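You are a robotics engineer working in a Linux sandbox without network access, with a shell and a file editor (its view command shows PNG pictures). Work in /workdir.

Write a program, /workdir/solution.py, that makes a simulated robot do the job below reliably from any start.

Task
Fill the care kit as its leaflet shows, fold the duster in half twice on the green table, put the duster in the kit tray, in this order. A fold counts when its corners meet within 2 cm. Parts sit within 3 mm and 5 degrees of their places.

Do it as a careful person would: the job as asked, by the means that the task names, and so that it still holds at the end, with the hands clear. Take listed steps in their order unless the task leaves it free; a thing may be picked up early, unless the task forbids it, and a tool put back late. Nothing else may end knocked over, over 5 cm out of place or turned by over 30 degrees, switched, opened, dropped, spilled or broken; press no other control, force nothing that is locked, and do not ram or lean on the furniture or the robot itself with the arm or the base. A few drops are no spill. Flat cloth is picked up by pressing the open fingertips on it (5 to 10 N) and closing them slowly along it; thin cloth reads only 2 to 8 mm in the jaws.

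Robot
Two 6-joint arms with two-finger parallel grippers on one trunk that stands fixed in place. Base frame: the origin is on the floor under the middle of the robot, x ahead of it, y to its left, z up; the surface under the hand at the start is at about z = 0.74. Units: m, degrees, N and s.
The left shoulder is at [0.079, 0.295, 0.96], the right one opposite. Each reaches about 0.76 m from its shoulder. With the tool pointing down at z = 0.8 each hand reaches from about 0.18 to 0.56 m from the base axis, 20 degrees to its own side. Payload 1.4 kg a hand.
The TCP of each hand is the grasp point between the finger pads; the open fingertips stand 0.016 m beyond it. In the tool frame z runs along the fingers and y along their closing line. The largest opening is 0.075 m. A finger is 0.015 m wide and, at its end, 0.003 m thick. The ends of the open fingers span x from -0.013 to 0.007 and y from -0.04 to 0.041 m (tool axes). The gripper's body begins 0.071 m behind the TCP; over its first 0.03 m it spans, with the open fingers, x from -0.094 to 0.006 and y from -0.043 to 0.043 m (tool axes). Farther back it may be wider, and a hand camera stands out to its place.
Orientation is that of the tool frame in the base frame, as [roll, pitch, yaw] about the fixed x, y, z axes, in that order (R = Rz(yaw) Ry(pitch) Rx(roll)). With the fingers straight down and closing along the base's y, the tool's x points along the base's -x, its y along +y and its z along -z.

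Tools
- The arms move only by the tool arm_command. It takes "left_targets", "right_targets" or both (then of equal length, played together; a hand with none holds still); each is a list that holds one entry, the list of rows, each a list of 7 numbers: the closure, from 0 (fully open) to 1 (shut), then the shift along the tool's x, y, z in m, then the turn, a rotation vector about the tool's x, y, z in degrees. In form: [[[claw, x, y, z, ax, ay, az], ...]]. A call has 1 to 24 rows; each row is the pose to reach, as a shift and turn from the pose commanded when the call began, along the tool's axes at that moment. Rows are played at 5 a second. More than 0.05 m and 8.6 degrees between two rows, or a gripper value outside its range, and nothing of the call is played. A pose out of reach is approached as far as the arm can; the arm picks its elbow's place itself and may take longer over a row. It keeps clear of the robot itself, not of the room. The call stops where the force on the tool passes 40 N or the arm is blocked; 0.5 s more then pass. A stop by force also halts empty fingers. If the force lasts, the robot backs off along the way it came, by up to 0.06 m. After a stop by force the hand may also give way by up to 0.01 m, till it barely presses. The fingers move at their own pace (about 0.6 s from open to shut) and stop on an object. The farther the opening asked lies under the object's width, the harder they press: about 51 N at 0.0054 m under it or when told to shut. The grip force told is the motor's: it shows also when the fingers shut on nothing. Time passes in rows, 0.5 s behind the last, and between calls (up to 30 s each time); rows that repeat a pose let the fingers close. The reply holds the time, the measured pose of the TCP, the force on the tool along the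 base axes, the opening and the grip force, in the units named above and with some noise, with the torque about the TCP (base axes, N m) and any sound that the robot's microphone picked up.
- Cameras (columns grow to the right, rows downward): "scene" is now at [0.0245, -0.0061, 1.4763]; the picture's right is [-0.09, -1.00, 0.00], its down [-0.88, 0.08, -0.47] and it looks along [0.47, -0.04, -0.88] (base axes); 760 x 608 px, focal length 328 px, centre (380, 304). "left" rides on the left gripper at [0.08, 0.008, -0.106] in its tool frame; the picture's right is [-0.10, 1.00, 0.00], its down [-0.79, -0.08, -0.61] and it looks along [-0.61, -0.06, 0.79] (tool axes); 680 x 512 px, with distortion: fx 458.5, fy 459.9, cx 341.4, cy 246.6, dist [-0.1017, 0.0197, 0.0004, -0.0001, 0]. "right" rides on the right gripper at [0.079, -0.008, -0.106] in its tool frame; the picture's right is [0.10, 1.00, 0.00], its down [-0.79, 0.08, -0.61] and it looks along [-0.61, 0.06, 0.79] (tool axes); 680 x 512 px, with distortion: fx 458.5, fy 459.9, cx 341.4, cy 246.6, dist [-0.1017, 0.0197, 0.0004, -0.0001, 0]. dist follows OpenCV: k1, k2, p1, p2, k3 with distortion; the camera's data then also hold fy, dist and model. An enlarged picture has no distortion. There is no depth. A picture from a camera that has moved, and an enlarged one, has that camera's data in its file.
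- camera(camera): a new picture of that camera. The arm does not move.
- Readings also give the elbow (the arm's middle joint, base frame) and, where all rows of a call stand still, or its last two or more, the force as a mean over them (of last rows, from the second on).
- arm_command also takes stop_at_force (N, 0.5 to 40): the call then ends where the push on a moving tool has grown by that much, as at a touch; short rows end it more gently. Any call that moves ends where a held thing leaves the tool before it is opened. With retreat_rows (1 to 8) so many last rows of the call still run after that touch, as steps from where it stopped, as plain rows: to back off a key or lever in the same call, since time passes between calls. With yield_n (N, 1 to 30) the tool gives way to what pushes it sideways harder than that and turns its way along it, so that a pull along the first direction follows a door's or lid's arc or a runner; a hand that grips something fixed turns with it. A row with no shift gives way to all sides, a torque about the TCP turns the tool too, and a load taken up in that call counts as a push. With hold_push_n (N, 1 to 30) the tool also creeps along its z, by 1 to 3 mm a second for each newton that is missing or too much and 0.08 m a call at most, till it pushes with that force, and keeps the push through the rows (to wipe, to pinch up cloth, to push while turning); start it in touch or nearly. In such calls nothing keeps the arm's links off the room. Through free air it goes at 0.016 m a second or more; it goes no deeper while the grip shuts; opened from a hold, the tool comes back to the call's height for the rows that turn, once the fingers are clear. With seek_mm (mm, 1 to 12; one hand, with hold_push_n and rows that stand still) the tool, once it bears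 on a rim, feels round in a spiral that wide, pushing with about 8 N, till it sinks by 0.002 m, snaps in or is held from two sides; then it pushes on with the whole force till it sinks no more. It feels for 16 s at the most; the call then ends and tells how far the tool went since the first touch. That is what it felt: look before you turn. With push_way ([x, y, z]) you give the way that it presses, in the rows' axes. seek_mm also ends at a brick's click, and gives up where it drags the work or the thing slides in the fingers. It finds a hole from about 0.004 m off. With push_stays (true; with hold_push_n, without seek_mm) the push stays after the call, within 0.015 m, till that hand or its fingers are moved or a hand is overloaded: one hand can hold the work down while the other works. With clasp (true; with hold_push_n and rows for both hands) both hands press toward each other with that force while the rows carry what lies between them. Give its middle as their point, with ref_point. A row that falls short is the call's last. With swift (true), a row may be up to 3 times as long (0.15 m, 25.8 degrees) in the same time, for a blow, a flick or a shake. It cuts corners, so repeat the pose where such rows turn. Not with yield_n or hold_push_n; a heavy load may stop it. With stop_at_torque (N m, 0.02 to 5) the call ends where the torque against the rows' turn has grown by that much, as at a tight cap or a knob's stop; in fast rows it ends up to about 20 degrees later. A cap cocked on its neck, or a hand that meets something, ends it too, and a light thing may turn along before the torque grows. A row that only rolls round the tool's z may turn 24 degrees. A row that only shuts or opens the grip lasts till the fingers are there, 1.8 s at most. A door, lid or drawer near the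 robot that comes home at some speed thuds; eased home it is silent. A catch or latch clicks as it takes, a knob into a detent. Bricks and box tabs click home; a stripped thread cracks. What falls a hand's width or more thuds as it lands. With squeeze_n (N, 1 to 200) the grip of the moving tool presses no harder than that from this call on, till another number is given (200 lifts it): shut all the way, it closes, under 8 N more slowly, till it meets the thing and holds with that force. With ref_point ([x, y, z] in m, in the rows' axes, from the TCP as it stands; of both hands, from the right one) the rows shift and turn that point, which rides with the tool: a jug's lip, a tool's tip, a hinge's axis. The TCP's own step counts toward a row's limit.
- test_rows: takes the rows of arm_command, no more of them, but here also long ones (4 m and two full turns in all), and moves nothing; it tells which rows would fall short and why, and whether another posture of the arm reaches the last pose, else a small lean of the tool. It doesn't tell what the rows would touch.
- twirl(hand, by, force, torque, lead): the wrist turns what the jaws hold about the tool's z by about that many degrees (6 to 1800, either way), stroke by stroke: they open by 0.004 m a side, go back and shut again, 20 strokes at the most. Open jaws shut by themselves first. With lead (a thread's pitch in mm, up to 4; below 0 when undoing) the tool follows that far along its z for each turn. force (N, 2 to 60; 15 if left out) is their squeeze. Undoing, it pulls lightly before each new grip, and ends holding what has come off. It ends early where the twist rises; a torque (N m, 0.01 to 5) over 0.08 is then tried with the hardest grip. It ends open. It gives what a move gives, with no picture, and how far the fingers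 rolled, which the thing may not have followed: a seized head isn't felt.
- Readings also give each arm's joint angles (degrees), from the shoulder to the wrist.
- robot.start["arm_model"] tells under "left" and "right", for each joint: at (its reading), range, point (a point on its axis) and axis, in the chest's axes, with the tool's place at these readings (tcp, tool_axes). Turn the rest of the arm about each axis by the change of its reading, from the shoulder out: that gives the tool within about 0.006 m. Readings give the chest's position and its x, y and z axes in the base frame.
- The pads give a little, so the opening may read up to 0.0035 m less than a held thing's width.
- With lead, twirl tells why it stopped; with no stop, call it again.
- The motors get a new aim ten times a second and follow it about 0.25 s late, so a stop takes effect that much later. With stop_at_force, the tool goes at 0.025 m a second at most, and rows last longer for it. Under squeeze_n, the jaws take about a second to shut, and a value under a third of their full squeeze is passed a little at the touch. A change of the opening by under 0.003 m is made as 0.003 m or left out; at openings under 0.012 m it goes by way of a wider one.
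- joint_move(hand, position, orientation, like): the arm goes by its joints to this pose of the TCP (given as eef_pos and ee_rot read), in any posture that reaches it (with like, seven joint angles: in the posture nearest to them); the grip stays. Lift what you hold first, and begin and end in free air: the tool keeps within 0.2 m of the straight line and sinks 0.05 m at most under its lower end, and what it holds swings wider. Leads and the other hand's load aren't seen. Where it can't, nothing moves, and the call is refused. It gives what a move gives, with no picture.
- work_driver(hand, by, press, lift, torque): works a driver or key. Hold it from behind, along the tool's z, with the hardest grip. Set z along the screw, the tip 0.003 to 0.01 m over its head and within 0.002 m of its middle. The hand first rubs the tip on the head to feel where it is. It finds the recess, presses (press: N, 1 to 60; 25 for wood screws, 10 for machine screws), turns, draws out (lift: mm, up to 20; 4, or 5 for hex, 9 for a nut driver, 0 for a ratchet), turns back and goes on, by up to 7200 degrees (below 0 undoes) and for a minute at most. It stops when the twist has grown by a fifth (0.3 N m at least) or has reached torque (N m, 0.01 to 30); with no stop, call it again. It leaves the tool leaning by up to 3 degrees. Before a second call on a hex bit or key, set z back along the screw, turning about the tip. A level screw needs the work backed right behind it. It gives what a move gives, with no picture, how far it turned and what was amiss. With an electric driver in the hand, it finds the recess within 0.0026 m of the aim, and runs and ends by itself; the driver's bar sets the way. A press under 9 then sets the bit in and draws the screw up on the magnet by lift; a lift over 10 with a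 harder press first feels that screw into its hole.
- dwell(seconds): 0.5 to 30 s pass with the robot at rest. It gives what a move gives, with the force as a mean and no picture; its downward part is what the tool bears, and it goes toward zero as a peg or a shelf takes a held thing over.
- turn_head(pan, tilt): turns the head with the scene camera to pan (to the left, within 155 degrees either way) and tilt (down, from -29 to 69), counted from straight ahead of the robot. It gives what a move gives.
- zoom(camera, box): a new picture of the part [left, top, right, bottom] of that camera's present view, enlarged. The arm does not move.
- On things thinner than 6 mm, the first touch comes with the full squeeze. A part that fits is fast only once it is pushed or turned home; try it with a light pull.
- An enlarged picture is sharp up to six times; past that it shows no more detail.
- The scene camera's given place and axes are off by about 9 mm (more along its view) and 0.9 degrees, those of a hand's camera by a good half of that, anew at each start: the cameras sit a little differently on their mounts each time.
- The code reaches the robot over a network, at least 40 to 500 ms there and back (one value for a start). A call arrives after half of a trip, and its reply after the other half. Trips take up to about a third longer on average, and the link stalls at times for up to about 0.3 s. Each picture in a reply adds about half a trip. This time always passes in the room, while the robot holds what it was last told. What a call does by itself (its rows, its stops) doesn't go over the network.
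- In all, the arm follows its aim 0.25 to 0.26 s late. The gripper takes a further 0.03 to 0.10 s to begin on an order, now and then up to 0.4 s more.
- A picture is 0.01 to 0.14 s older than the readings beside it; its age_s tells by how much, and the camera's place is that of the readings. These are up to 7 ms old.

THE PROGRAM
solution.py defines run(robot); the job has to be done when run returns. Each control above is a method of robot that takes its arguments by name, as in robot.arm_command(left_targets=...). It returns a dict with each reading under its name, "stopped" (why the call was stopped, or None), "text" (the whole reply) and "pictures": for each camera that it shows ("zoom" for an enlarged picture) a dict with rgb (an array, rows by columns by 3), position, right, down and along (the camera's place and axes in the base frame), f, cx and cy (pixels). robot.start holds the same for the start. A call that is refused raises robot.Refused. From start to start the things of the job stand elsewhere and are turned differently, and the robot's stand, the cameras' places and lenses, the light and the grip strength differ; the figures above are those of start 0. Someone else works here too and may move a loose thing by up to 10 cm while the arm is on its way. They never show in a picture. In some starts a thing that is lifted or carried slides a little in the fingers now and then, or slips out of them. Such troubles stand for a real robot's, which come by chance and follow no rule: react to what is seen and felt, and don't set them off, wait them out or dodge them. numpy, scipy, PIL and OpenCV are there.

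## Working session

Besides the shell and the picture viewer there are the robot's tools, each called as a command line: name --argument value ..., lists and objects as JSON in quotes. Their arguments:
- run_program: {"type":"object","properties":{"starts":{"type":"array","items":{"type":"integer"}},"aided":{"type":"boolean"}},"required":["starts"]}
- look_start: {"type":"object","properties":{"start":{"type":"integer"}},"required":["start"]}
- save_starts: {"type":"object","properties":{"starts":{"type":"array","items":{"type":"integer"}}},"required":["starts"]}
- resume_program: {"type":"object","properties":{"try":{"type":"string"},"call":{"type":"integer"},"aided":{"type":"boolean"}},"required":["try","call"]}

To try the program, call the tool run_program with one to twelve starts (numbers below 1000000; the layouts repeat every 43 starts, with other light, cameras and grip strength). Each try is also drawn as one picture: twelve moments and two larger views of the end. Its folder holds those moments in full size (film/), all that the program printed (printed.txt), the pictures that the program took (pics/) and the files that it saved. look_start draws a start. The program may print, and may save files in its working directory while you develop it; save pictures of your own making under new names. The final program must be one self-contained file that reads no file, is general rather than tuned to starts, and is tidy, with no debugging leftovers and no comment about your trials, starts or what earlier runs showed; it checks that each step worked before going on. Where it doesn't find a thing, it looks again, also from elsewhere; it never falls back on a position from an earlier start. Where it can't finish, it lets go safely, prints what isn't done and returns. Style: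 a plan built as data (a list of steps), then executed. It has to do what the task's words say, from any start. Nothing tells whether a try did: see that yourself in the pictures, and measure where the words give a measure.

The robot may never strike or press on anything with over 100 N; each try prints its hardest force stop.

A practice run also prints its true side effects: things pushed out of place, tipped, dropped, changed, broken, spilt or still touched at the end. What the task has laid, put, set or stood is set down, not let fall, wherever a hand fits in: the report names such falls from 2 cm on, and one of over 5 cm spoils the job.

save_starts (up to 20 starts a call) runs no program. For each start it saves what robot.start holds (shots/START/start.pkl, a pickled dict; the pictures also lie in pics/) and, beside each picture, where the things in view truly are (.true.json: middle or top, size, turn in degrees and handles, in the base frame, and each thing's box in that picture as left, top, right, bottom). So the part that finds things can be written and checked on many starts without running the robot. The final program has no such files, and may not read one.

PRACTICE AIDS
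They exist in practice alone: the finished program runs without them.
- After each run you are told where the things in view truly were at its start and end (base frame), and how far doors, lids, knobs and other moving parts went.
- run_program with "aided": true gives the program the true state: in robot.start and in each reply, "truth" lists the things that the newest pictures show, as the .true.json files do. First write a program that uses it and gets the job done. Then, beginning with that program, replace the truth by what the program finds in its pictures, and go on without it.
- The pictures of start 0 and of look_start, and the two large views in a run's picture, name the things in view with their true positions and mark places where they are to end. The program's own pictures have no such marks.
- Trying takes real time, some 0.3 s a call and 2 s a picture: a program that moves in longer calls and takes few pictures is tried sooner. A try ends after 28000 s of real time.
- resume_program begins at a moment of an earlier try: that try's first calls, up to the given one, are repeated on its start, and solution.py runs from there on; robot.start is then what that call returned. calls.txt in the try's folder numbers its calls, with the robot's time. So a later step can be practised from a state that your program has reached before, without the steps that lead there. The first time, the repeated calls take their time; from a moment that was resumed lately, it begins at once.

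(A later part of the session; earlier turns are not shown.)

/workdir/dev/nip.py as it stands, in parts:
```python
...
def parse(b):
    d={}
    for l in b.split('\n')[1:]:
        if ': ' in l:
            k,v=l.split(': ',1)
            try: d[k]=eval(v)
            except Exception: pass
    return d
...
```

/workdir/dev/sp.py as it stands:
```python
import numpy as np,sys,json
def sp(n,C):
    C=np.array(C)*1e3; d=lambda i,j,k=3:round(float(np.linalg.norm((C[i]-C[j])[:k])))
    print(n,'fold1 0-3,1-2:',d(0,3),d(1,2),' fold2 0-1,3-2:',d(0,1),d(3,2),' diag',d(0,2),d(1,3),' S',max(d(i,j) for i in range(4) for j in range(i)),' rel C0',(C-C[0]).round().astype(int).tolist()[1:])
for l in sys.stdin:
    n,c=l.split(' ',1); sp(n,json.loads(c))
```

View /workdir/pics/m.png

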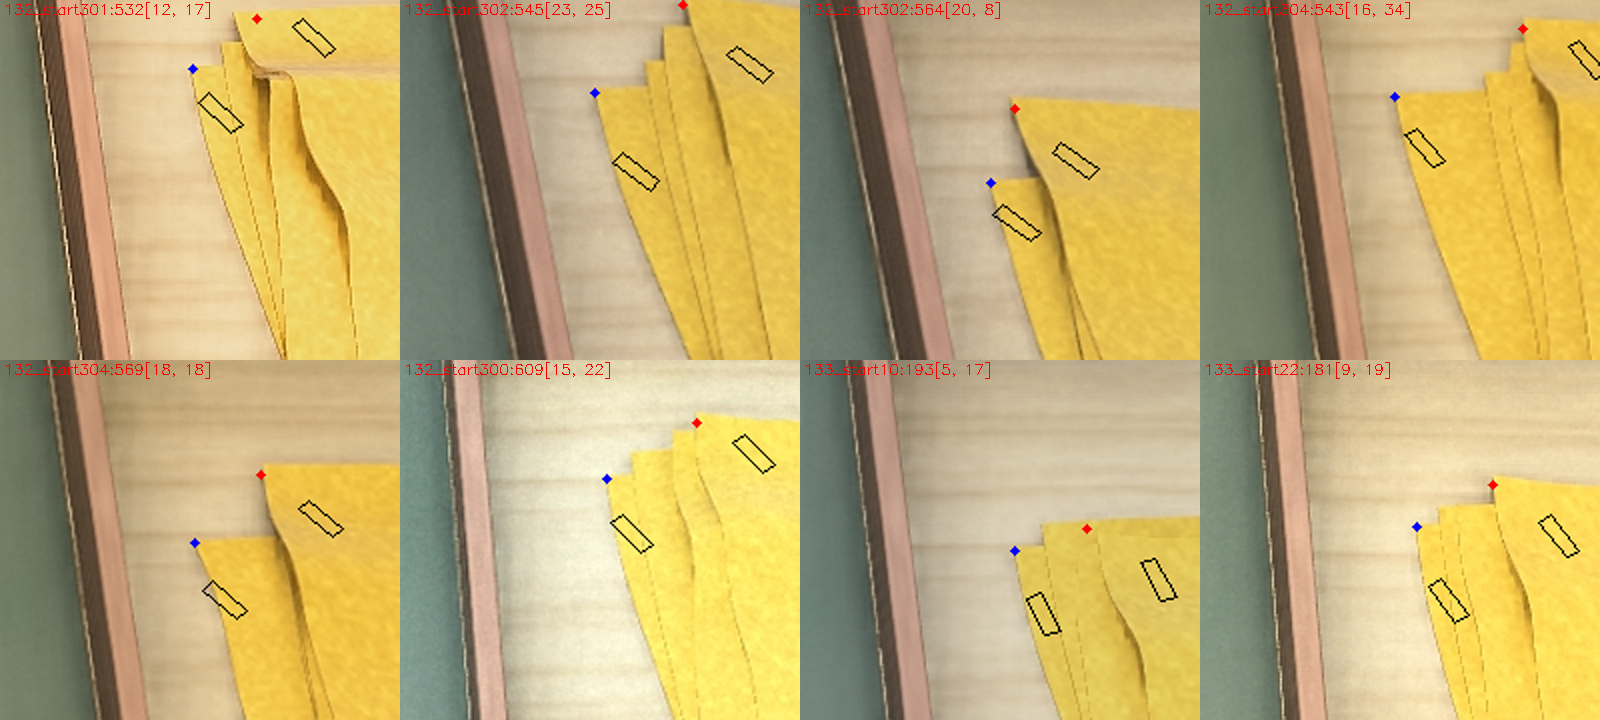

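```bash
cd /workdir && cmp final.py solution.py && wc -l solution.py && python3 -c "import ast;ast.parse(open('solution.py').read())"
```

```text
1936 solution.py
```

run_program --starts '[306,307,308,309,310,311]'

```text
start 306: the program ran to its end; ended at 739 s after 612 calls; force stops 0; side effects: none; picture: runs/134_start306/film.png
truly, at the start (base frame, m): polish tin middle [0.406, 0.334, 0.755], turned 29.0 degrees; oil bottle middle [0.355, 0.238, 0.779], turned -70.0 degrees; buffing brush middle [0.59, 0.336, 0.759], turned -144.0 degrees; filler stick middle [0.502, 0.237, 0.765], turned 102.0 degrees; filler stick middle [0.717, 0.093, 0.765], turned -97.0 degrees; duster middle [0.474, 0.029, 0.74], its own corners [[0.291, 0.18, 0.741], [0.324, -0.142, 0.741], [0.646, -0.116, 0.741], [0.613, 0.206, 0.741]], 100% lying open; green table top [0.585, -0.02, 0.74], turned -90.0 degrees; kit tray top [0.439, -0.286, 0.745], turned -90.0 degrees; kit tray middle [0.48, -0.286, 0.753], turned -90.0 degrees
truly, at the end (base frame, m): polish tin middle [0.594, -0.205, 0.76], turned -53.0 degrees; oil bottle middle [0.594, -0.265, 0.784], turned -111.0 degrees; buffing brush middle [0.592, -0.316, 0.764], turned 62.0 degrees; filler stick middle [0.593, -0.356, 0.77], turned -42.0 degrees; filler stick middle [0.593, -0.386, 0.77], turned 118.0 degrees; duster middle [0.431, -0.286, 0.75], its own corners [[0.501, -0.208, 0.75], [0.5, -0.203, 0.746], [0.503, -0.208, 0.746], [0.504, -0.214, 0.749]], 26% lying open; green table top [0.585, -0.02, 0.74], turned -90.0 degrees; kit tray top [0.439, -0.286, 0.745], turned -90.0 degrees
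Done: find the green table.
Done: calibrate the left arm.
Done: calibrate the right arm.
Done: seat the polish tin.
Done: seat the oil bottle.
Done: seat the buffing brush.
Done: seat the dark filler stick.
Done: seat the light filler stick.
Done: fold the duster in half.
Done: turn the duster for its second fold.
Done: fold the duster in half again.
Done: put the duster in the kit tray.
Done: even out the duster's corners.
Done: end with the hands clear and every part in its hole.

start 307: the program ran to its end; ended at 722 s after 502 calls; force stops 0; side effects: none; picture: runs/134_start307/film.png
truly, at the start (base frame, m): polish tin middle [0.409, 0.298, 0.755], turned 33.0 degrees; oil bottle middle [0.598, 0.427, 0.779], turned 155.0 degrees; buffing brush middle [0.438, 0.393, 0.759], turned 57.0 degrees; filler stick middle [0.548, 0.431, 0.765], turned 164.0 degrees; filler stick middle [0.334, 0.266, 0.765], turned 5.0 degrees; duster middle [0.479, 0.073, 0.74], its own corners [[0.289, 0.215, 0.741], [0.338, -0.105, 0.741], [0.658, -0.063, 0.741], [0.609, 0.257, 0.741]], 100% lying open; green table top [0.585, 0.03, 0.74], turned -90.0 degrees; kit tray top [0.439, -0.236, 0.745], turned -90.0 degrees; kit tray middle [0.48, -0.236, 0.753], turned -90.0 degrees
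truly, at the end (base frame, m): polish tin middle [0.59, -0.155, 0.76], turned -36.0 degrees; oil bottle middle [0.591, -0.215, 0.784], turned 95.0 degrees; buffing brush middle [0.592, -0.265, 0.764], turned 10.0 degrees; filler stick middle [0.592, -0.307, 0.77], turned 18.0 degrees; filler stick middle [0.592, -0.336, 0.77], turned -150.0 degrees; duster middle [0.429, -0.239, 0.751], its own corners [[0.509, -0.17, 0.75], [0.511, -0.173, 0.746], [0.515, -0.174, 0.747], [0.512, -0.175, 0.748]], 25% lying open; green table top [0.585, 0.03, 0.74], turned -90.0 degrees; kit tray top [0.436, -0.237, 0.745], turned -90.0 degrees
Done: find the green table.
Done: calibrate the left arm.
Done: calibrate the right arm.
Done: seat the polish tin.
Done: seat the oil bottle.
Done: seat the buffing brush.
Done: seat the dark filler stick.
Done: seat the light filler stick.
Done: fold the duster in half.
Done: turn the duster for its second fold.
Done: fold the duster in half again.
Done: put the duster in the kit tray.
Done: even out the duster's corners.
Done: end with the hands clear and every part in its hole.

start 308: the program ran to its end; ended at 816 s after 501 calls; force stops 0; side effects: none; picture: runs/134_start308/film.png
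truly, at the start (base frame, m): polish tin middle [0.378, 0.229, 0.755], turned -151.0 degrees; oil bottle middle [0.523, 0.293, 0.779], turned -14.0 degrees; buffing brush middle [0.482, 0.182, 0.759], turned 55.0 degrees; filler stick middle [0.337, 0.336, 0.765], turned -87.0 degrees; filler stick middle [0.419, 0.32, 0.765], turned 170.0 degrees; duster middle [0.445, -0.034, 0.74], its own corners [[0.276, 0.131, 0.741], [0.283, -0.193, 0.741], [0.606, -0.191, 0.741], [0.599, 0.131, 0.741]], 100% lying open; green table top [0.535, -0.07, 0.74], turned -90.0 degrees; kit tray top [0.389, -0.336, 0.745], turned -90.0 degrees; kit tray middle [0.43, -0.336, 0.753], turned -90.0 degrees; care kit leaflet middle [0.727, -0.259, 0.873], turned -85.0 degrees
truly, at the end (base frame, m): polish tin middle [0.545, -0.255, 0.76], turned 141.0 degrees; oil bottle middle [0.543, -0.313, 0.784], turned -61.0 degrees; buffing brush middle [0.545, -0.365, 0.764], turned -71.0 degrees; filler stick middle [0.543, -0.405, 0.77], turned 99.0 degrees; filler stick middle [0.543, -0.435, 0.77], turned -4.0 degrees; duster middle [0.385, -0.338, 0.751], its own corners [[0.457, -0.265, 0.749], [0.459, -0.264, 0.746], [0.463, -0.267, 0.746], [0.464, -0.268, 0.748]], 24% lying open; green table top [0.535, -0.07, 0.74], turned -90.0 degrees; kit tray top [0.389, -0.336, 0.745], turned -90.0 degrees
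Done: find the green table.
Done: calibrate the left arm.
Done: calibrate the right arm.
Done: seat the polish tin.
Done: seat the oil bottle.
Done: seat the buffing brush.
Done: seat the dark filler stick.
Done: seat the light filler stick.
Done: fold the duster in half.
Done: turn the duster for its second fold.
Done: fold the duster in half again.
Done: put the duster in the kit tray.
Done: even out the duster's corners.
Done: end with the hands clear and every part in its hole.

start 309: the program ran to its end; ended at 632 s after 487 calls; force stops 0; side effects: none; picture: runs/134_start309/film.png
truly, at the start (base frame, m): polish tin middle [0.301, 0.248, 0.755], turned 179.0 degrees; oil bottle middle [0.621, 0.328, 0.779], turned 78.0 degrees; buffing brush middle [0.386, 0.275, 0.759], turned 40.0 degrees; filler stick middle [0.478, 0.333, 0.765], turned -32.0 degrees; filler stick middle [0.456, 0.285, 0.765], turned -167.0 degrees; duster middle [0.434, 0.024, 0.74], its own corners [[0.269, 0.193, 0.741], [0.268, -0.131, 0.741], [0.591, -0.137, 0.741], [0.592, 0.186, 0.741]], 100% lying open; green table top [0.535, -0.02, 0.74], turned -90.0 degrees; kit tray top [0.389, -0.286, 0.745], turned -90.0 degrees; kit tray middle [0.43, -0.286, 0.753], turned -90.0 degrees
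truly, at the end (base frame, m): polish tin middle [0.544, -0.205, 0.76], turned 114.0 degrees; oil bottle middle [0.544, -0.264, 0.784], turned 20.0 degrees; buffing brush middle [0.543, -0.317, 0.764], turned 5.0 degrees; filler stick middle [0.544, -0.357, 0.77], turned 167.0 degrees; filler stick middle [0.544, -0.385, 0.77], turned 22.0 degrees; duster middle [0.388, -0.289, 0.75], its own corners [[0.463, -0.217, 0.758], [0.465, -0.218, 0.746], [0.466, -0.219, 0.746], [0.466, -0.216, 0.751]], 25% lying open; green table top [0.535, -0.02, 0.74], turned -90.0 degrees; kit tray top [0.389, -0.286, 0.745], turned -90.0 degrees
Done: find the green table.
Done: calibrate the left arm.
Done: calibrate the right arm.
Done: seat the polish tin.
Done: seat the oil bottle.
Done: seat the buffing brush.
Done: seat the dark filler stick.
Done: seat the light filler stick.
Done: fold the duster in half.
Done: turn the duster for its second fold.
Done: fold the duster in half again.
Done: put the duster in the kit tray.
Done: even out the duster's corners.
Done: end with the hands clear and every part in its hole.

start 310: the program ran to its end; ended at 949 s after 579 calls; force stops 0; side effects: none; picture: runs/134_start310/film.png
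truly, at the start (base frame, m): polish tin middle [0.685, 0.394, 0.755], turned -11.0 degrees; oil bottle middle [0.376, 0.381, 0.779], turned -39.0 degrees; buffing brush middle [0.436, 0.351, 0.759], turned -90.0 degrees; filler stick middle [0.611, 0.43, 0.765], turned 170.0 degrees; filler stick middle [0.433, 0.45, 0.765], turned 130.0 degrees; duster middle [0.51, 0.149, 0.74], its own corners [[0.331, 0.304, 0.741], [0.356, -0.019, 0.741], [0.679, 0.001, 0.741], [0.653, 0.323, 0.741]], 100% lying open; green table top [0.585, 0.08, 0.74], turned -90.0 degrees; kit tray top [0.439, -0.186, 0.745], turned -90.0 degrees; kit tray middle [0.48, -0.186, 0.753], turned -90.0 degrees
truly, at the end (base frame, m): polish tin middle [0.594, -0.105, 0.76], turned -80.0 degrees; oil bottle middle [0.594, -0.164, 0.784], turned -100.0 degrees; buffing brush middle [0.594, -0.216, 0.764], turned -117.0 degrees; filler stick middle [0.595, -0.255, 0.77], turned 142.0 degrees; filler stick middle [0.595, -0.285, 0.77], turned 101.0 degrees; duster middle [0.435, -0.185, 0.752], its own corners [[0.51, -0.11, 0.751], [0.508, -0.106, 0.746], [0.515, -0.12, 0.747], [0.508, -0.117, 0.748]], 24% lying open; green table top [0.585, 0.08, 0.74], turned -90.0 degrees; kit tray top [0.439, -0.186, 0.745], turned -90.0 degrees
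Done: find the green table.
Done: calibrate the left arm.
Done: calibrate the right arm.
Done: seat the polish tin.
Done: seat the oil bottle.
Done: seat the buffing brush.
Done: seat the dark filler stick.
Done: seat the light filler stick.
Done: fold the duster in half.
Done: turn the duster for its second fold.
Done: fold the duster in half again.
Done: put the duster in the kit tray.
Done: even out the duster's corners.
Done: end with the hands clear and every part in its hole.

start 311: the program ran to its end; ended at 730 s after 500 calls; force stops 0; side effects: none; picture: runs/134_start311/film.png
truly, at the start (base frame, m): polish tin middle [0.428, 0.342, 0.755], turned -80.0 degrees; oil bottle middle [0.648, 0.422, 0.779], turned -50.0 degrees; buffing brush middle [0.514, 0.308, 0.759], turned -131.0 degrees; filler stick middle [0.561, 0.388, 0.765], turned 73.0 degrees; filler stick middle [0.338, 0.396, 0.765], turned 82.0 degrees; duster middle [0.489, 0.084, 0.74], its own corners [[0.312, 0.242, 0.741], [0.333, -0.081, 0.741], [0.655, -0.067, 0.741], [0.635, 0.256, 0.741]], 100% lying open; green table top [0.585, 0.03, 0.74], turned -90.0 degrees; kit tray top [0.439, -0.236, 0.745], turned -90.0 degrees; kit tray middle [0.48, -0.236, 0.753], turned -90.0 degrees
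truly, at the end (base frame, m): polish tin middle [0.593, -0.155, 0.76], turned -156.0 degrees; oil bottle middle [0.592, -0.215, 0.784], turned -109.0 degrees; buffing brush middle [0.595, -0.268, 0.764], turned -166.0 degrees; filler stick middle [0.595, -0.307, 0.77], turned -84.0 degrees; filler stick middle [0.592, -0.336, 0.77], turned -97.0 degrees; duster middle [0.428, -0.238, 0.75], its own corners [[0.509, -0.171, 0.751], [0.506, -0.166, 0.746], [0.511, -0.17, 0.746], [0.508, -0.168, 0.75]], 25% lying open; green table top [0.585, 0.03, 0.74], turned -90.0 degrees; kit tray top [0.439, -0.236, 0.745], turned -90.0 degrees
Done: find the green table.
Done: calibrate the left arm.
Done: calibrate the right arm.
Done: seat the polish tin.
Done: seat the oil bottle.
Done: seat the buffing brush.
Done: seat the dark filler stick.
Done: seat the light filler stick.
Done: fold the duster in half.
Done: turn the duster for its second fold.
Done: fold the duster in half again.
Done: put the duster in the kit tray.
Done: even out the duster's corners.
Done: end with the hands clear and every part in its hole.
```

```bash
cd /workdir && rm -rf dev/src_134 && cp -r src dev/src_134 && cp solution.py dev/solution_134.py && python3 dev/sp.py <<'E'
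306 [[0.501, -0.208, 0.75], [0.5, -0.203, 0.746], [0.503, -0.208, 0.746], [0.504, -0.214, 0.749]]
307 [[0.509, -0.17, 0.75], [0.511, -0.173, 0.746], [0.515, -0.174, 0.747], [0.512, -0.175, 0.748]]
308 [[0.457, -0.265, 0.749], [0.459, -0.264, 0.746], [0.463, -0.267, 0.746], [0.464, -0.268, 0.748]]
309 [[0.463, -0.217, 0.758], [0.465, -0.218, 0.746], [0.466, -0.219, 0.746], [0.466, -0.216, 0.751]]
310 [[0.51, -0.11, 0.751], [0.508, -0.106, 0.746], [0.515, -0.12, 0.747], [0.508, -0.117, 0.748]]
311 [[0.509, -0.171, 0.751], [0.506, -0.166, 0.746], [0.511, -0.17, 0.746], [0.508, -0.168, 0.75]]
E
```

```text
306 fold1 0-3,1-2: 7 6  fold2 0-1,3-2: 6 7  diag 4 12  S 12  rel C0 [[-1, 5, -4], [2, 0, -4], [3, -6, -1]]
307 fold1 0-3,1-2: 6 4  fold2 0-1,3-2: 5 3  diag 8 3  S 8  rel C0 [[2, -3, -4], [6, -4, -3], [3, -5, -2]]
308 fold1 0-3,1-2: 8 5  fold2 0-1,3-2: 4 2  diag 7 7  S 8  rel C0 [[2, 1, -3], [6, -2, -3], [7, -3, -1]]
309 fold1 0-3,1-2: 8 1  fold2 0-1,3-2: 12 6  diag 13 5  S 13  rel C0 [[2, -1, -12], [3, -2, -12], [3, 1, -7]]
310 fold1 0-3,1-2: 8 16  fold2 0-1,3-2: 7 8  diag 12 11  S 16  rel C0 [[-2, 4, -5], [5, -10, -4], [-2, -7, -3]]
311 fold1 0-3,1-2: 3 6  fold2 0-1,3-2: 8 5  diag 5 5  S 8  rel C0 [[-3, 5, -5], [2, 1, -5], [-1, 3, -1]]
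```

View /workdir/runs/134_start310/film.png

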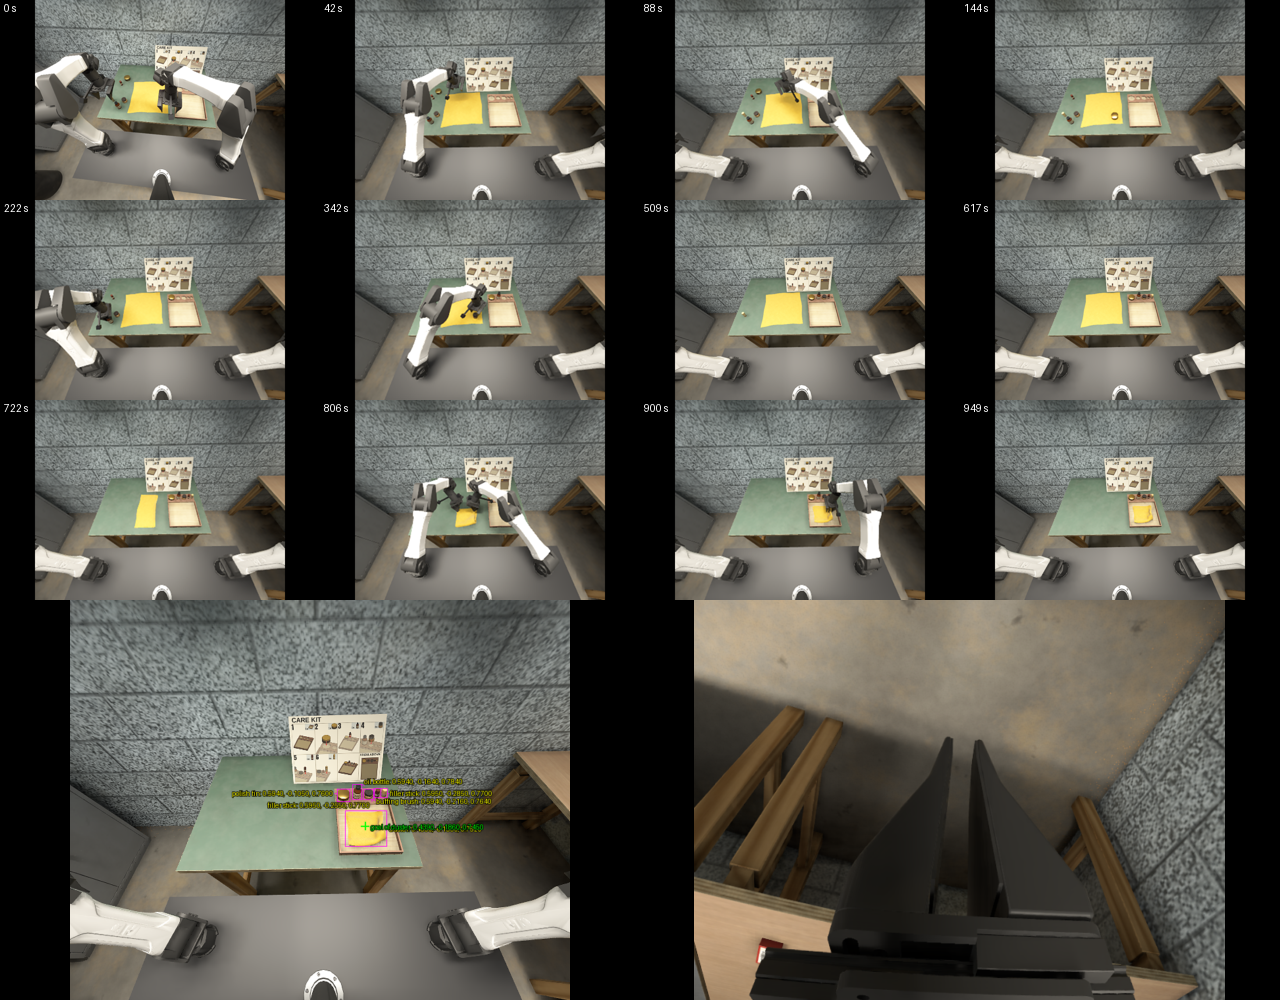

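run_program --starts '[312,313,314,315,316,317]'

```text
start 312: the program ran to its end; ended at 828 s after 485 calls; force stops 0; side effects: none; picture: runs/135_start312/film.png
truly, at the start (base frame, m): polish tin middle [0.354, 0.162, 0.755], turned -110.0 degrees; oil bottle middle [0.483, 0.226, 0.779], turned -18.0 degrees; buffing brush middle [0.65, 0.237, 0.759], turned -38.0 degrees; filler stick middle [0.592, 0.128, 0.765], turned 153.0 degrees; filler stick middle [0.503, 0.136, 0.765], turned -172.0 degrees; duster middle [0.488, -0.079, 0.74], its own corners [[0.325, 0.092, 0.741], [0.32, -0.232, 0.741], [0.643, -0.243, 0.741], [0.648, 0.08, 0.741]], 100% lying open; green table top [0.585, -0.12, 0.74], turned -90.0 degrees; kit tray top [0.439, -0.386, 0.745], turned -90.0 degrees; kit tray middle [0.48, -0.386, 0.753], turned -90.0 degrees
truly, at the end (base frame, m): polish tin middle [0.592, -0.304, 0.76], turned -169.0 degrees; oil bottle middle [0.594, -0.364, 0.784], turned -135.0 degrees; buffing brush middle [0.593, -0.416, 0.764], turned -59.0 degrees; filler stick middle [0.593, -0.456, 0.77], turned 20.0 degrees; filler stick middle [0.592, -0.485, 0.77], turned 41.0 degrees; duster middle [0.429, -0.388, 0.751], its own corners [[0.506, -0.319, 0.754], [0.507, -0.314, 0.746], [0.511, -0.315, 0.746], [0.503, -0.316, 0.751]], 24% lying open; green table top [0.585, -0.12, 0.74], turned -90.0 degrees; kit tray top [0.439, -0.386, 0.745], turned -90.0 degrees
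Done: find the green table.
Done: calibrate the left arm.
Done: calibrate the right arm.
Done: seat the polish tin.
Done: seat the oil bottle.
Done: seat the buffing brush.
Done: seat the dark filler stick.
Done: seat the light filler stick.
Done: fold the duster in half.
Done: turn the duster for its second fold.
Done: fold the duster in half again.
Done: put the duster in the kit tray.
Done: even out the duster's corners.
Done: end with the hands clear and every part in its hole.

start 313: the program ran to its end; ended at 710 s after 501 calls; force stops 0; side effects: none; picture: runs/135_start313/film.png
truly, at the start (base frame, m): polish tin middle [0.676, 0.293, 0.755], turned 132.0 degrees; oil bottle middle [0.473, 0.287, 0.779], turned -169.0 degrees; buffing brush middle [0.619, 0.19, 0.759], turned 133.0 degrees; filler stick middle [0.379, 0.292, 0.765], turned -87.0 degrees; filler stick middle [0.44, 0.238, 0.765], turned -104.0 degrees; duster middle [0.475, -0.006, 0.74], its own corners [[0.319, 0.172, 0.741], [0.301, -0.151, 0.741], [0.623, -0.176, 0.741], [0.641, 0.147, 0.741]], 100% lying open; green table top [0.585, -0.07, 0.74], turned -90.0 degrees; kit tray top [0.439, -0.336, 0.745], turned -90.0 degrees; kit tray middle [0.48, -0.336, 0.753], turned -90.0 degrees
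truly, at the end (base frame, m): polish tin middle [0.592, -0.255, 0.76], turned 60.0 degrees; oil bottle middle [0.592, -0.315, 0.784], turned 66.0 degrees; buffing brush middle [0.594, -0.365, 0.764], turned 112.0 degrees; filler stick middle [0.593, -0.406, 0.77], turned 129.0 degrees; filler stick middle [0.594, -0.435, 0.77], turned 106.0 degrees; duster middle [0.436, -0.339, 0.75], its own corners [[0.513, -0.269, 0.75], [0.511, -0.259, 0.746], [0.518, -0.269, 0.747], [0.513, -0.269, 0.748]], 26% lying open; green table top [0.585, -0.07, 0.74], turned -90.0 degrees; kit tray top [0.439, -0.336, 0.745], turned -90.0 degrees
Done: find the green table.
Done: calibrate the left arm.
Done: calibrate the right arm.
Done: seat the polish tin.
Done: seat the oil bottle.
Done: seat the buffing brush.
Done: seat the dark filler stick.
Done: seat the light filler stick.
Done: fold the duster in half.
Done: turn the duster for its second fold.
Done: fold the duster in half again.
Done: put the duster in the kit tray.
Done: even out the duster's corners.
Done: end with the hands clear and every part in its hole.

start 314: the program ran to its end; ended at 818 s after 547 calls; force stops 0; side effects: none; picture: runs/135_start314/film.png
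truly, at the start (base frame, m): polish tin middle [0.687, 0.237, 0.755], turned 100.0 degrees; oil bottle middle [0.324, 0.461, 0.779], turned -175.0 degrees; buffing brush middle [0.734, 0.371, 0.759], turned 39.0 degrees; filler stick middle [0.371, 0.393, 0.765], turned -31.0 degrees; filler stick middle [0.468, 0.434, 0.765], turned 166.0 degrees; duster middle [0.467, 0.133, 0.74], its own corners [[0.299, 0.299, 0.741], [0.303, -0.024, 0.741], [0.626, -0.026, 0.741], [0.622, 0.297, 0.741]], 100% lying open; green table top [0.585, 0.08, 0.74], turned -90.0 degrees; kit tray top [0.439, -0.186, 0.745], turned -90.0 degrees; kit tray middle [0.48, -0.186, 0.753], turned -90.0 degrees
truly, at the end (base frame, m): polish tin middle [0.594, -0.105, 0.76], turned 69.0 degrees; oil bottle middle [0.593, -0.165, 0.784], turned 101.0 degrees; buffing brush middle [0.594, -0.216, 0.764], turned -6.0 degrees; filler stick middle [0.595, -0.255, 0.77], turned -68.0 degrees; filler stick middle [0.594, -0.284, 0.77], turned 133.0 degrees; duster middle [0.434, -0.185, 0.752], its own corners [[0.514, -0.114, 0.75], [0.505, -0.109, 0.746], [0.512, -0.11, 0.746], [0.511, -0.113, 0.748]], 25% lying open; green table top [0.585, 0.08, 0.74], turned -90.0 degrees; kit tray top [0.439, -0.186, 0.745], turned -90.0 degrees
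Done: find the green table.
Done: calibrate the left arm.
Done: calibrate the right arm.
Done: seat the polish tin.
Done: seat the oil bottle.
Done: seat the buffing brush.
Done: seat the dark filler stick.
Done: seat the light filler stick.
Done: fold the duster in half.
Done: turn the duster for its second fold.
Done: fold the duster in half again.
Done: put the duster in the kit tray.
Done: even out the duster's corners.
Done: end with the hands clear and every part in its hole.

start 315: the program ran to its end; ended at 782 s after 595 calls; force stops 0; side effects: none; picture: runs/135_start315/film.png
truly, at the start (base frame, m): polish tin middle [0.423, 0.418, 0.755], turned 28.0 degrees; oil bottle middle [0.679, 0.383, 0.779], turned -144.0 degrees; buffing brush middle [0.544, 0.39, 0.759], turned 39.0 degrees; filler stick middle [0.738, 0.304, 0.765], turned 170.0 degrees; filler stick middle [0.523, 0.318, 0.765], turned 159.0 degrees; duster middle [0.537, 0.109, 0.74], its own corners [[0.358, 0.264, 0.741], [0.383, -0.058, 0.741], [0.705, -0.04, 0.741], [0.68, 0.282, 0.741]], 100% lying open; green table top [0.635, 0.03, 0.74], turned -90.0 degrees; kit tray top [0.489, -0.236, 0.745], turned -90.0 degrees; kit tray middle [0.53, -0.236, 0.753], turned -90.0 degrees
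truly, at the end (base frame, m): polish tin middle [0.642, -0.155, 0.76], turned -54.0 degrees; oil bottle middle [0.642, -0.214, 0.784], turned 169.0 degrees; buffing brush middle [0.644, -0.266, 0.764], turned 1.0 degrees; filler stick middle [0.642, -0.305, 0.77], turned 32.0 degrees; filler stick middle [0.643, -0.336, 0.77], turned 17.0 degrees; duster middle [0.485, -0.221, 0.75], its own corners [[0.549, -0.14, 0.753], [0.541, -0.125, 0.746], [0.549, -0.141, 0.747], [0.551, -0.144, 0.752]], 26% lying open; green table top [0.635, 0.03, 0.74], turned -90.0 degrees; kit tray top [0.489, -0.236, 0.745], turned -90.0 degrees
Done: find the green table.
Done: calibrate the left arm.
Done: calibrate the right arm.
Done: seat the polish tin.
Done: seat the oil bottle.
Done: seat the buffing brush.
Done: seat the dark filler stick.
Done: seat the light filler stick.
Done: fold the duster in half.
Done: turn the duster for its second fold.
Done: fold the duster in half again.
Done: put the duster in the kit tray.
Not done: even out the duster's corners.
Not done: end with the hands clear and every part in its hole.

start 316: the program ran to its end; ended at 790 s after 505 calls; force stops 0; side effects: none; picture: runs/135_start316/film.png
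truly, at the start (base frame, m): polish tin middle [0.373, 0.312, 0.755], turned -37.0 degrees; oil bottle middle [0.707, 0.196, 0.779], turned 18.0 degrees; buffing brush middle [0.631, 0.372, 0.759], turned 117.0 degrees; filler stick middle [0.496, 0.447, 0.765], turned -110.0 degrees; filler stick middle [0.545, 0.262, 0.765], turned -68.0 degrees; duster middle [0.488, 0.064, 0.74], its own corners [[0.307, 0.217, 0.741], [0.336, -0.105, 0.741], [0.658, -0.082, 0.741], [0.629, 0.239, 0.741]], 100% lying open; green table top [0.585, 0.03, 0.74], turned -90.0 degrees; kit tray top [0.439, -0.236, 0.745], turned -90.0 degrees; kit tray middle [0.48, -0.236, 0.753], turned -90.0 degrees
truly, at the end (base frame, m): polish tin middle [0.596, -0.154, 0.76], turned -108.0 degrees; oil bottle middle [0.594, -0.214, 0.784], turned 13.0 degrees; buffing brush middle [0.594, -0.266, 0.764], turned 79.0 degrees; filler stick middle [0.593, -0.306, 0.77], turned 93.0 degrees; filler stick middle [0.593, -0.335, 0.77], turned 140.0 degrees; duster middle [0.434, -0.241, 0.75], its own corners [[0.501, -0.166, 0.751], [0.508, -0.16, 0.746], [0.51, -0.16, 0.747], [0.503, -0.163, 0.749]], 25% lying open; green table top [0.585, 0.03, 0.74], turned -90.0 degrees; kit tray top [0.439, -0.236, 0.745], turned -90.0 degrees
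Done: find the green table.
Done: calibrate the left arm.
Done: calibrate the right arm.
Done: seat the polish tin.
Done: seat the oil bottle.
Done: seat the buffing brush.
Done: seat the dark filler stick.
Done: seat the light filler stick.
Done: fold the duster in half.
Done: turn the duster for its second fold.
Done: fold the duster in half again.
Done: put the duster in the kit tray.
Done: even out the duster's corners.
Done: end with the hands clear and every part in its hole.

start 317: the program ran to its end; ended at 666 s after 526 calls; force stops 0; side effects: none; picture: runs/135_start317/film.png
truly, at the start (base frame, m): polish tin middle [0.394, 0.354, 0.755], turned -149.0 degrees; oil bottle middle [0.559, 0.301, 0.779], turned -73.0 degrees; buffing brush middle [0.585, 0.22, 0.759], turned 54.0 degrees; filler stick middle [0.23, 0.373, 0.765], turned -14.0 degrees; filler stick middle [0.336, 0.285, 0.765], turned -47.0 degrees; duster middle [0.4, 0.08, 0.74], its own corners [[0.229, 0.242, 0.741], [0.24, -0.081, 0.741], [0.563, -0.076, 0.741], [0.552, 0.247, 0.741]], 100% lying open; green table top [0.485, 0.03, 0.74], turned -90.0 degrees; kit tray top [0.339, -0.236, 0.745], turned -90.0 degrees; kit tray middle [0.38, -0.236, 0.753], turned -90.0 degrees; care kit leaflet middle [0.679, -0.117, 0.873], turned -88.0 degrees
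truly, at the end (base frame, m): polish tin middle [0.496, -0.154, 0.76], turned 133.0 degrees; oil bottle middle [0.495, -0.214, 0.784], turned -130.0 degrees; buffing brush middle [0.495, -0.267, 0.764], turned -81.0 degrees; filler stick middle [0.495, -0.305, 0.77], turned -57.0 degrees; filler stick middle [0.494, -0.335, 0.77], turned 155.0 degrees; duster middle [0.331, -0.236, 0.75], its own corners [[0.395, -0.154, 0.755], [0.395, -0.146, 0.746], [0.401, -0.156, 0.747], [0.402, -0.159, 0.748]], 26% lying open; green table top [0.485, 0.03, 0.74], turned -90.0 degrees; kit tray top [0.339, -0.236, 0.745], turned -90.0 degrees
Done: find the green table.
Done: calibrate the left arm.
Done: calibrate the right arm.
Done: seat the polish tin.
Done: seat the oil bottle.
Done: seat the buffing brush.
Done: seat the dark filler stick.
Done: seat the light filler stick.
Done: fold the duster in half.
Done: turn the duster for its second fold.
Done: fold the duster in half again.
Done: put the duster in the kit tray.
Done: even out the duster's corners.
Done: end with the hands clear and every part in its hole.
```

```bash
cd /workdir && python3 dev/sp.py <<'E'
312 [[0.506, -0.319, 0.754], [0.507, -0.314, 0.746], [0.511, -0.315, 0.746], [0.503, -0.316, 0.751]]
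313 [[0.513, -0.269, 0.75], [0.511, -0.259, 0.746], [0.518, -0.269, 0.747], [0.513, -0.269, 0.748]]
314 [[0.514, -0.114, 0.75], [0.505, -0.109, 0.746], [0.512, -0.11, 0.746], [0.511, -0.113, 0.748]]
315 [[0.549, -0.14, 0.753], [0.541, -0.125, 0.746], [0.549, -0.141, 0.747], [0.551, -0.144, 0.752]]
316 [[0.501, -0.166, 0.751], [0.508, -0.16, 0.746], [0.51, -0.16, 0.747], [0.503, -0.163, 0.749]]
317 [[0.395, -0.154, 0.755], [0.395, -0.146, 0.746], [0.401, -0.156, 0.747], [0.402, -0.159, 0.748]]
E
cat runs/135_start315/printed.txt; ls runs/135_start315/pics | tail -20; tail -60 runs/135_start315/calls.txt | cut -c1-200
```

```text
312 fold1 0-3,1-2: 5 4  fold2 0-1,3-2: 9 9  diag 10 7  S 10  rel C0 [[1, 5, -8], [5, 4, -8], [-3, 3, -3]]
313 fold1 0-3,1-2: 2 12  fold2 0-1,3-2: 11 5  diag 6 10  S 12  rel C0 [[-2, 10, -4], [5, 0, -3], [0, 0, -2]]
314 fold1 0-3,1-2: 4 7  fold2 0-1,3-2: 11 4  diag 6 7  S 11  rel C0 [[-9, 5, -4], [-2, 4, -4], [-3, 1, -2]]
315 fold1 0-3,1-2: 5 18  fold2 0-1,3-2: 18 6  diag 6 22  S 22  rel C0 [[-8, 15, -7], [0, -1, -6], [2, -4, -1]]
316 fold1 0-3,1-2: 4 2  fold2 0-1,3-2: 10 8  diag 12 7  S 12  rel C0 [[7, 6, -5], [9, 6, -4], [2, 3, -2]]
317 fold1 0-3,1-2: 11 12  fold2 0-1,3-2: 12 3  diag 10 15  S 15  rel C0 [[0, 8, -9], [6, -2, -8], [7, -5, -7]]
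Done: find the green table.
Done: calibrate the left arm.
Done: calibrate the right arm.
Done: seat the polish tin.
Done: seat the oil bottle.
Done: seat the buffing brush.
Done: seat the dark filler stick.
Done: seat the light filler stick.
Done: fold the duster in half.
Done: turn the duster for its second fold.
Done: fold the duster in half again.
Done: put the duster in the kit tray.
Not done: even out the duster's corners.
Not done: end with the hands clear and every part in its hole.
597_zoom.json
597_zoom.png
601_zoom.json
601_zoom.png
623_scene.json
623_scene.png
624_zoom.json
624_zoom.png
625_zoom.json
625_zoom.png
626_zoom.json
626_zoom.png
630_zoom.json
630_zoom.png
638_scene.json
638_scene.png
639_zoom.json
639_zoom.png
640_zoom.json
640_zoom.png
536 719.1 s arm_command
537 720.0 s arm_command
538 720.8 s arm_command
539 721.6 s arm_command
540 722.5 s arm_command
541 723.3 s arm_command
542 724.1 s arm_command
543 725.0 s arm_command
544 725.8 s arm_command
545 727.8 s arm_command
546 729.5 s arm_command
547 730.5 s arm_command
548 734.2 s arm_command
549 734.3 s camera
550 734.5 s zoom
551 734.7 s zoom
552 734.9 s zoom
553 736.0 s arm_command
554 739.7 s arm_command
555 740.9 s arm_command
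556 741.0 s zoom
557 742.3 s arm_command
558 743.2 s arm_command
559 744.0 s arm_command
560 744.8 s arm_command
561 745.6 s arm_command
562 746.5 s arm_command
563 747.3 s arm_command
564 748.1 s arm_command
565 749.0 s arm_command
566 749.8 s arm_command
567 750.6 s arm_command
568 751.4 s arm_command
569 752.2 s arm_command
570 753.1 s arm_command
571 753.9 s arm_command
572 754.7 s arm_command
573 755.6 s arm_command
574 757.6 s arm_command
575 759.2 s arm_command
576 760.3 s arm_command
577 763.9 s arm_command
578 764.0 s camera
579 764.2 s zoom
580 764.4 s zoom
581 764.6 s zoom
582 765.8 s arm_command
583 769.4 s arm_command
584 770.6 s arm_command
585 770.7 s zoom
586 772.0 s arm_command
587 772.9 s arm_command
588 773.7 s arm_command
589 775.5 s arm_command
590 777.1 s arm_command
591 778.2 s arm_command
592 781.8 s arm_command
593 781.9 s camera
594 782.1 s zoom
595 782.3 s zoom
```

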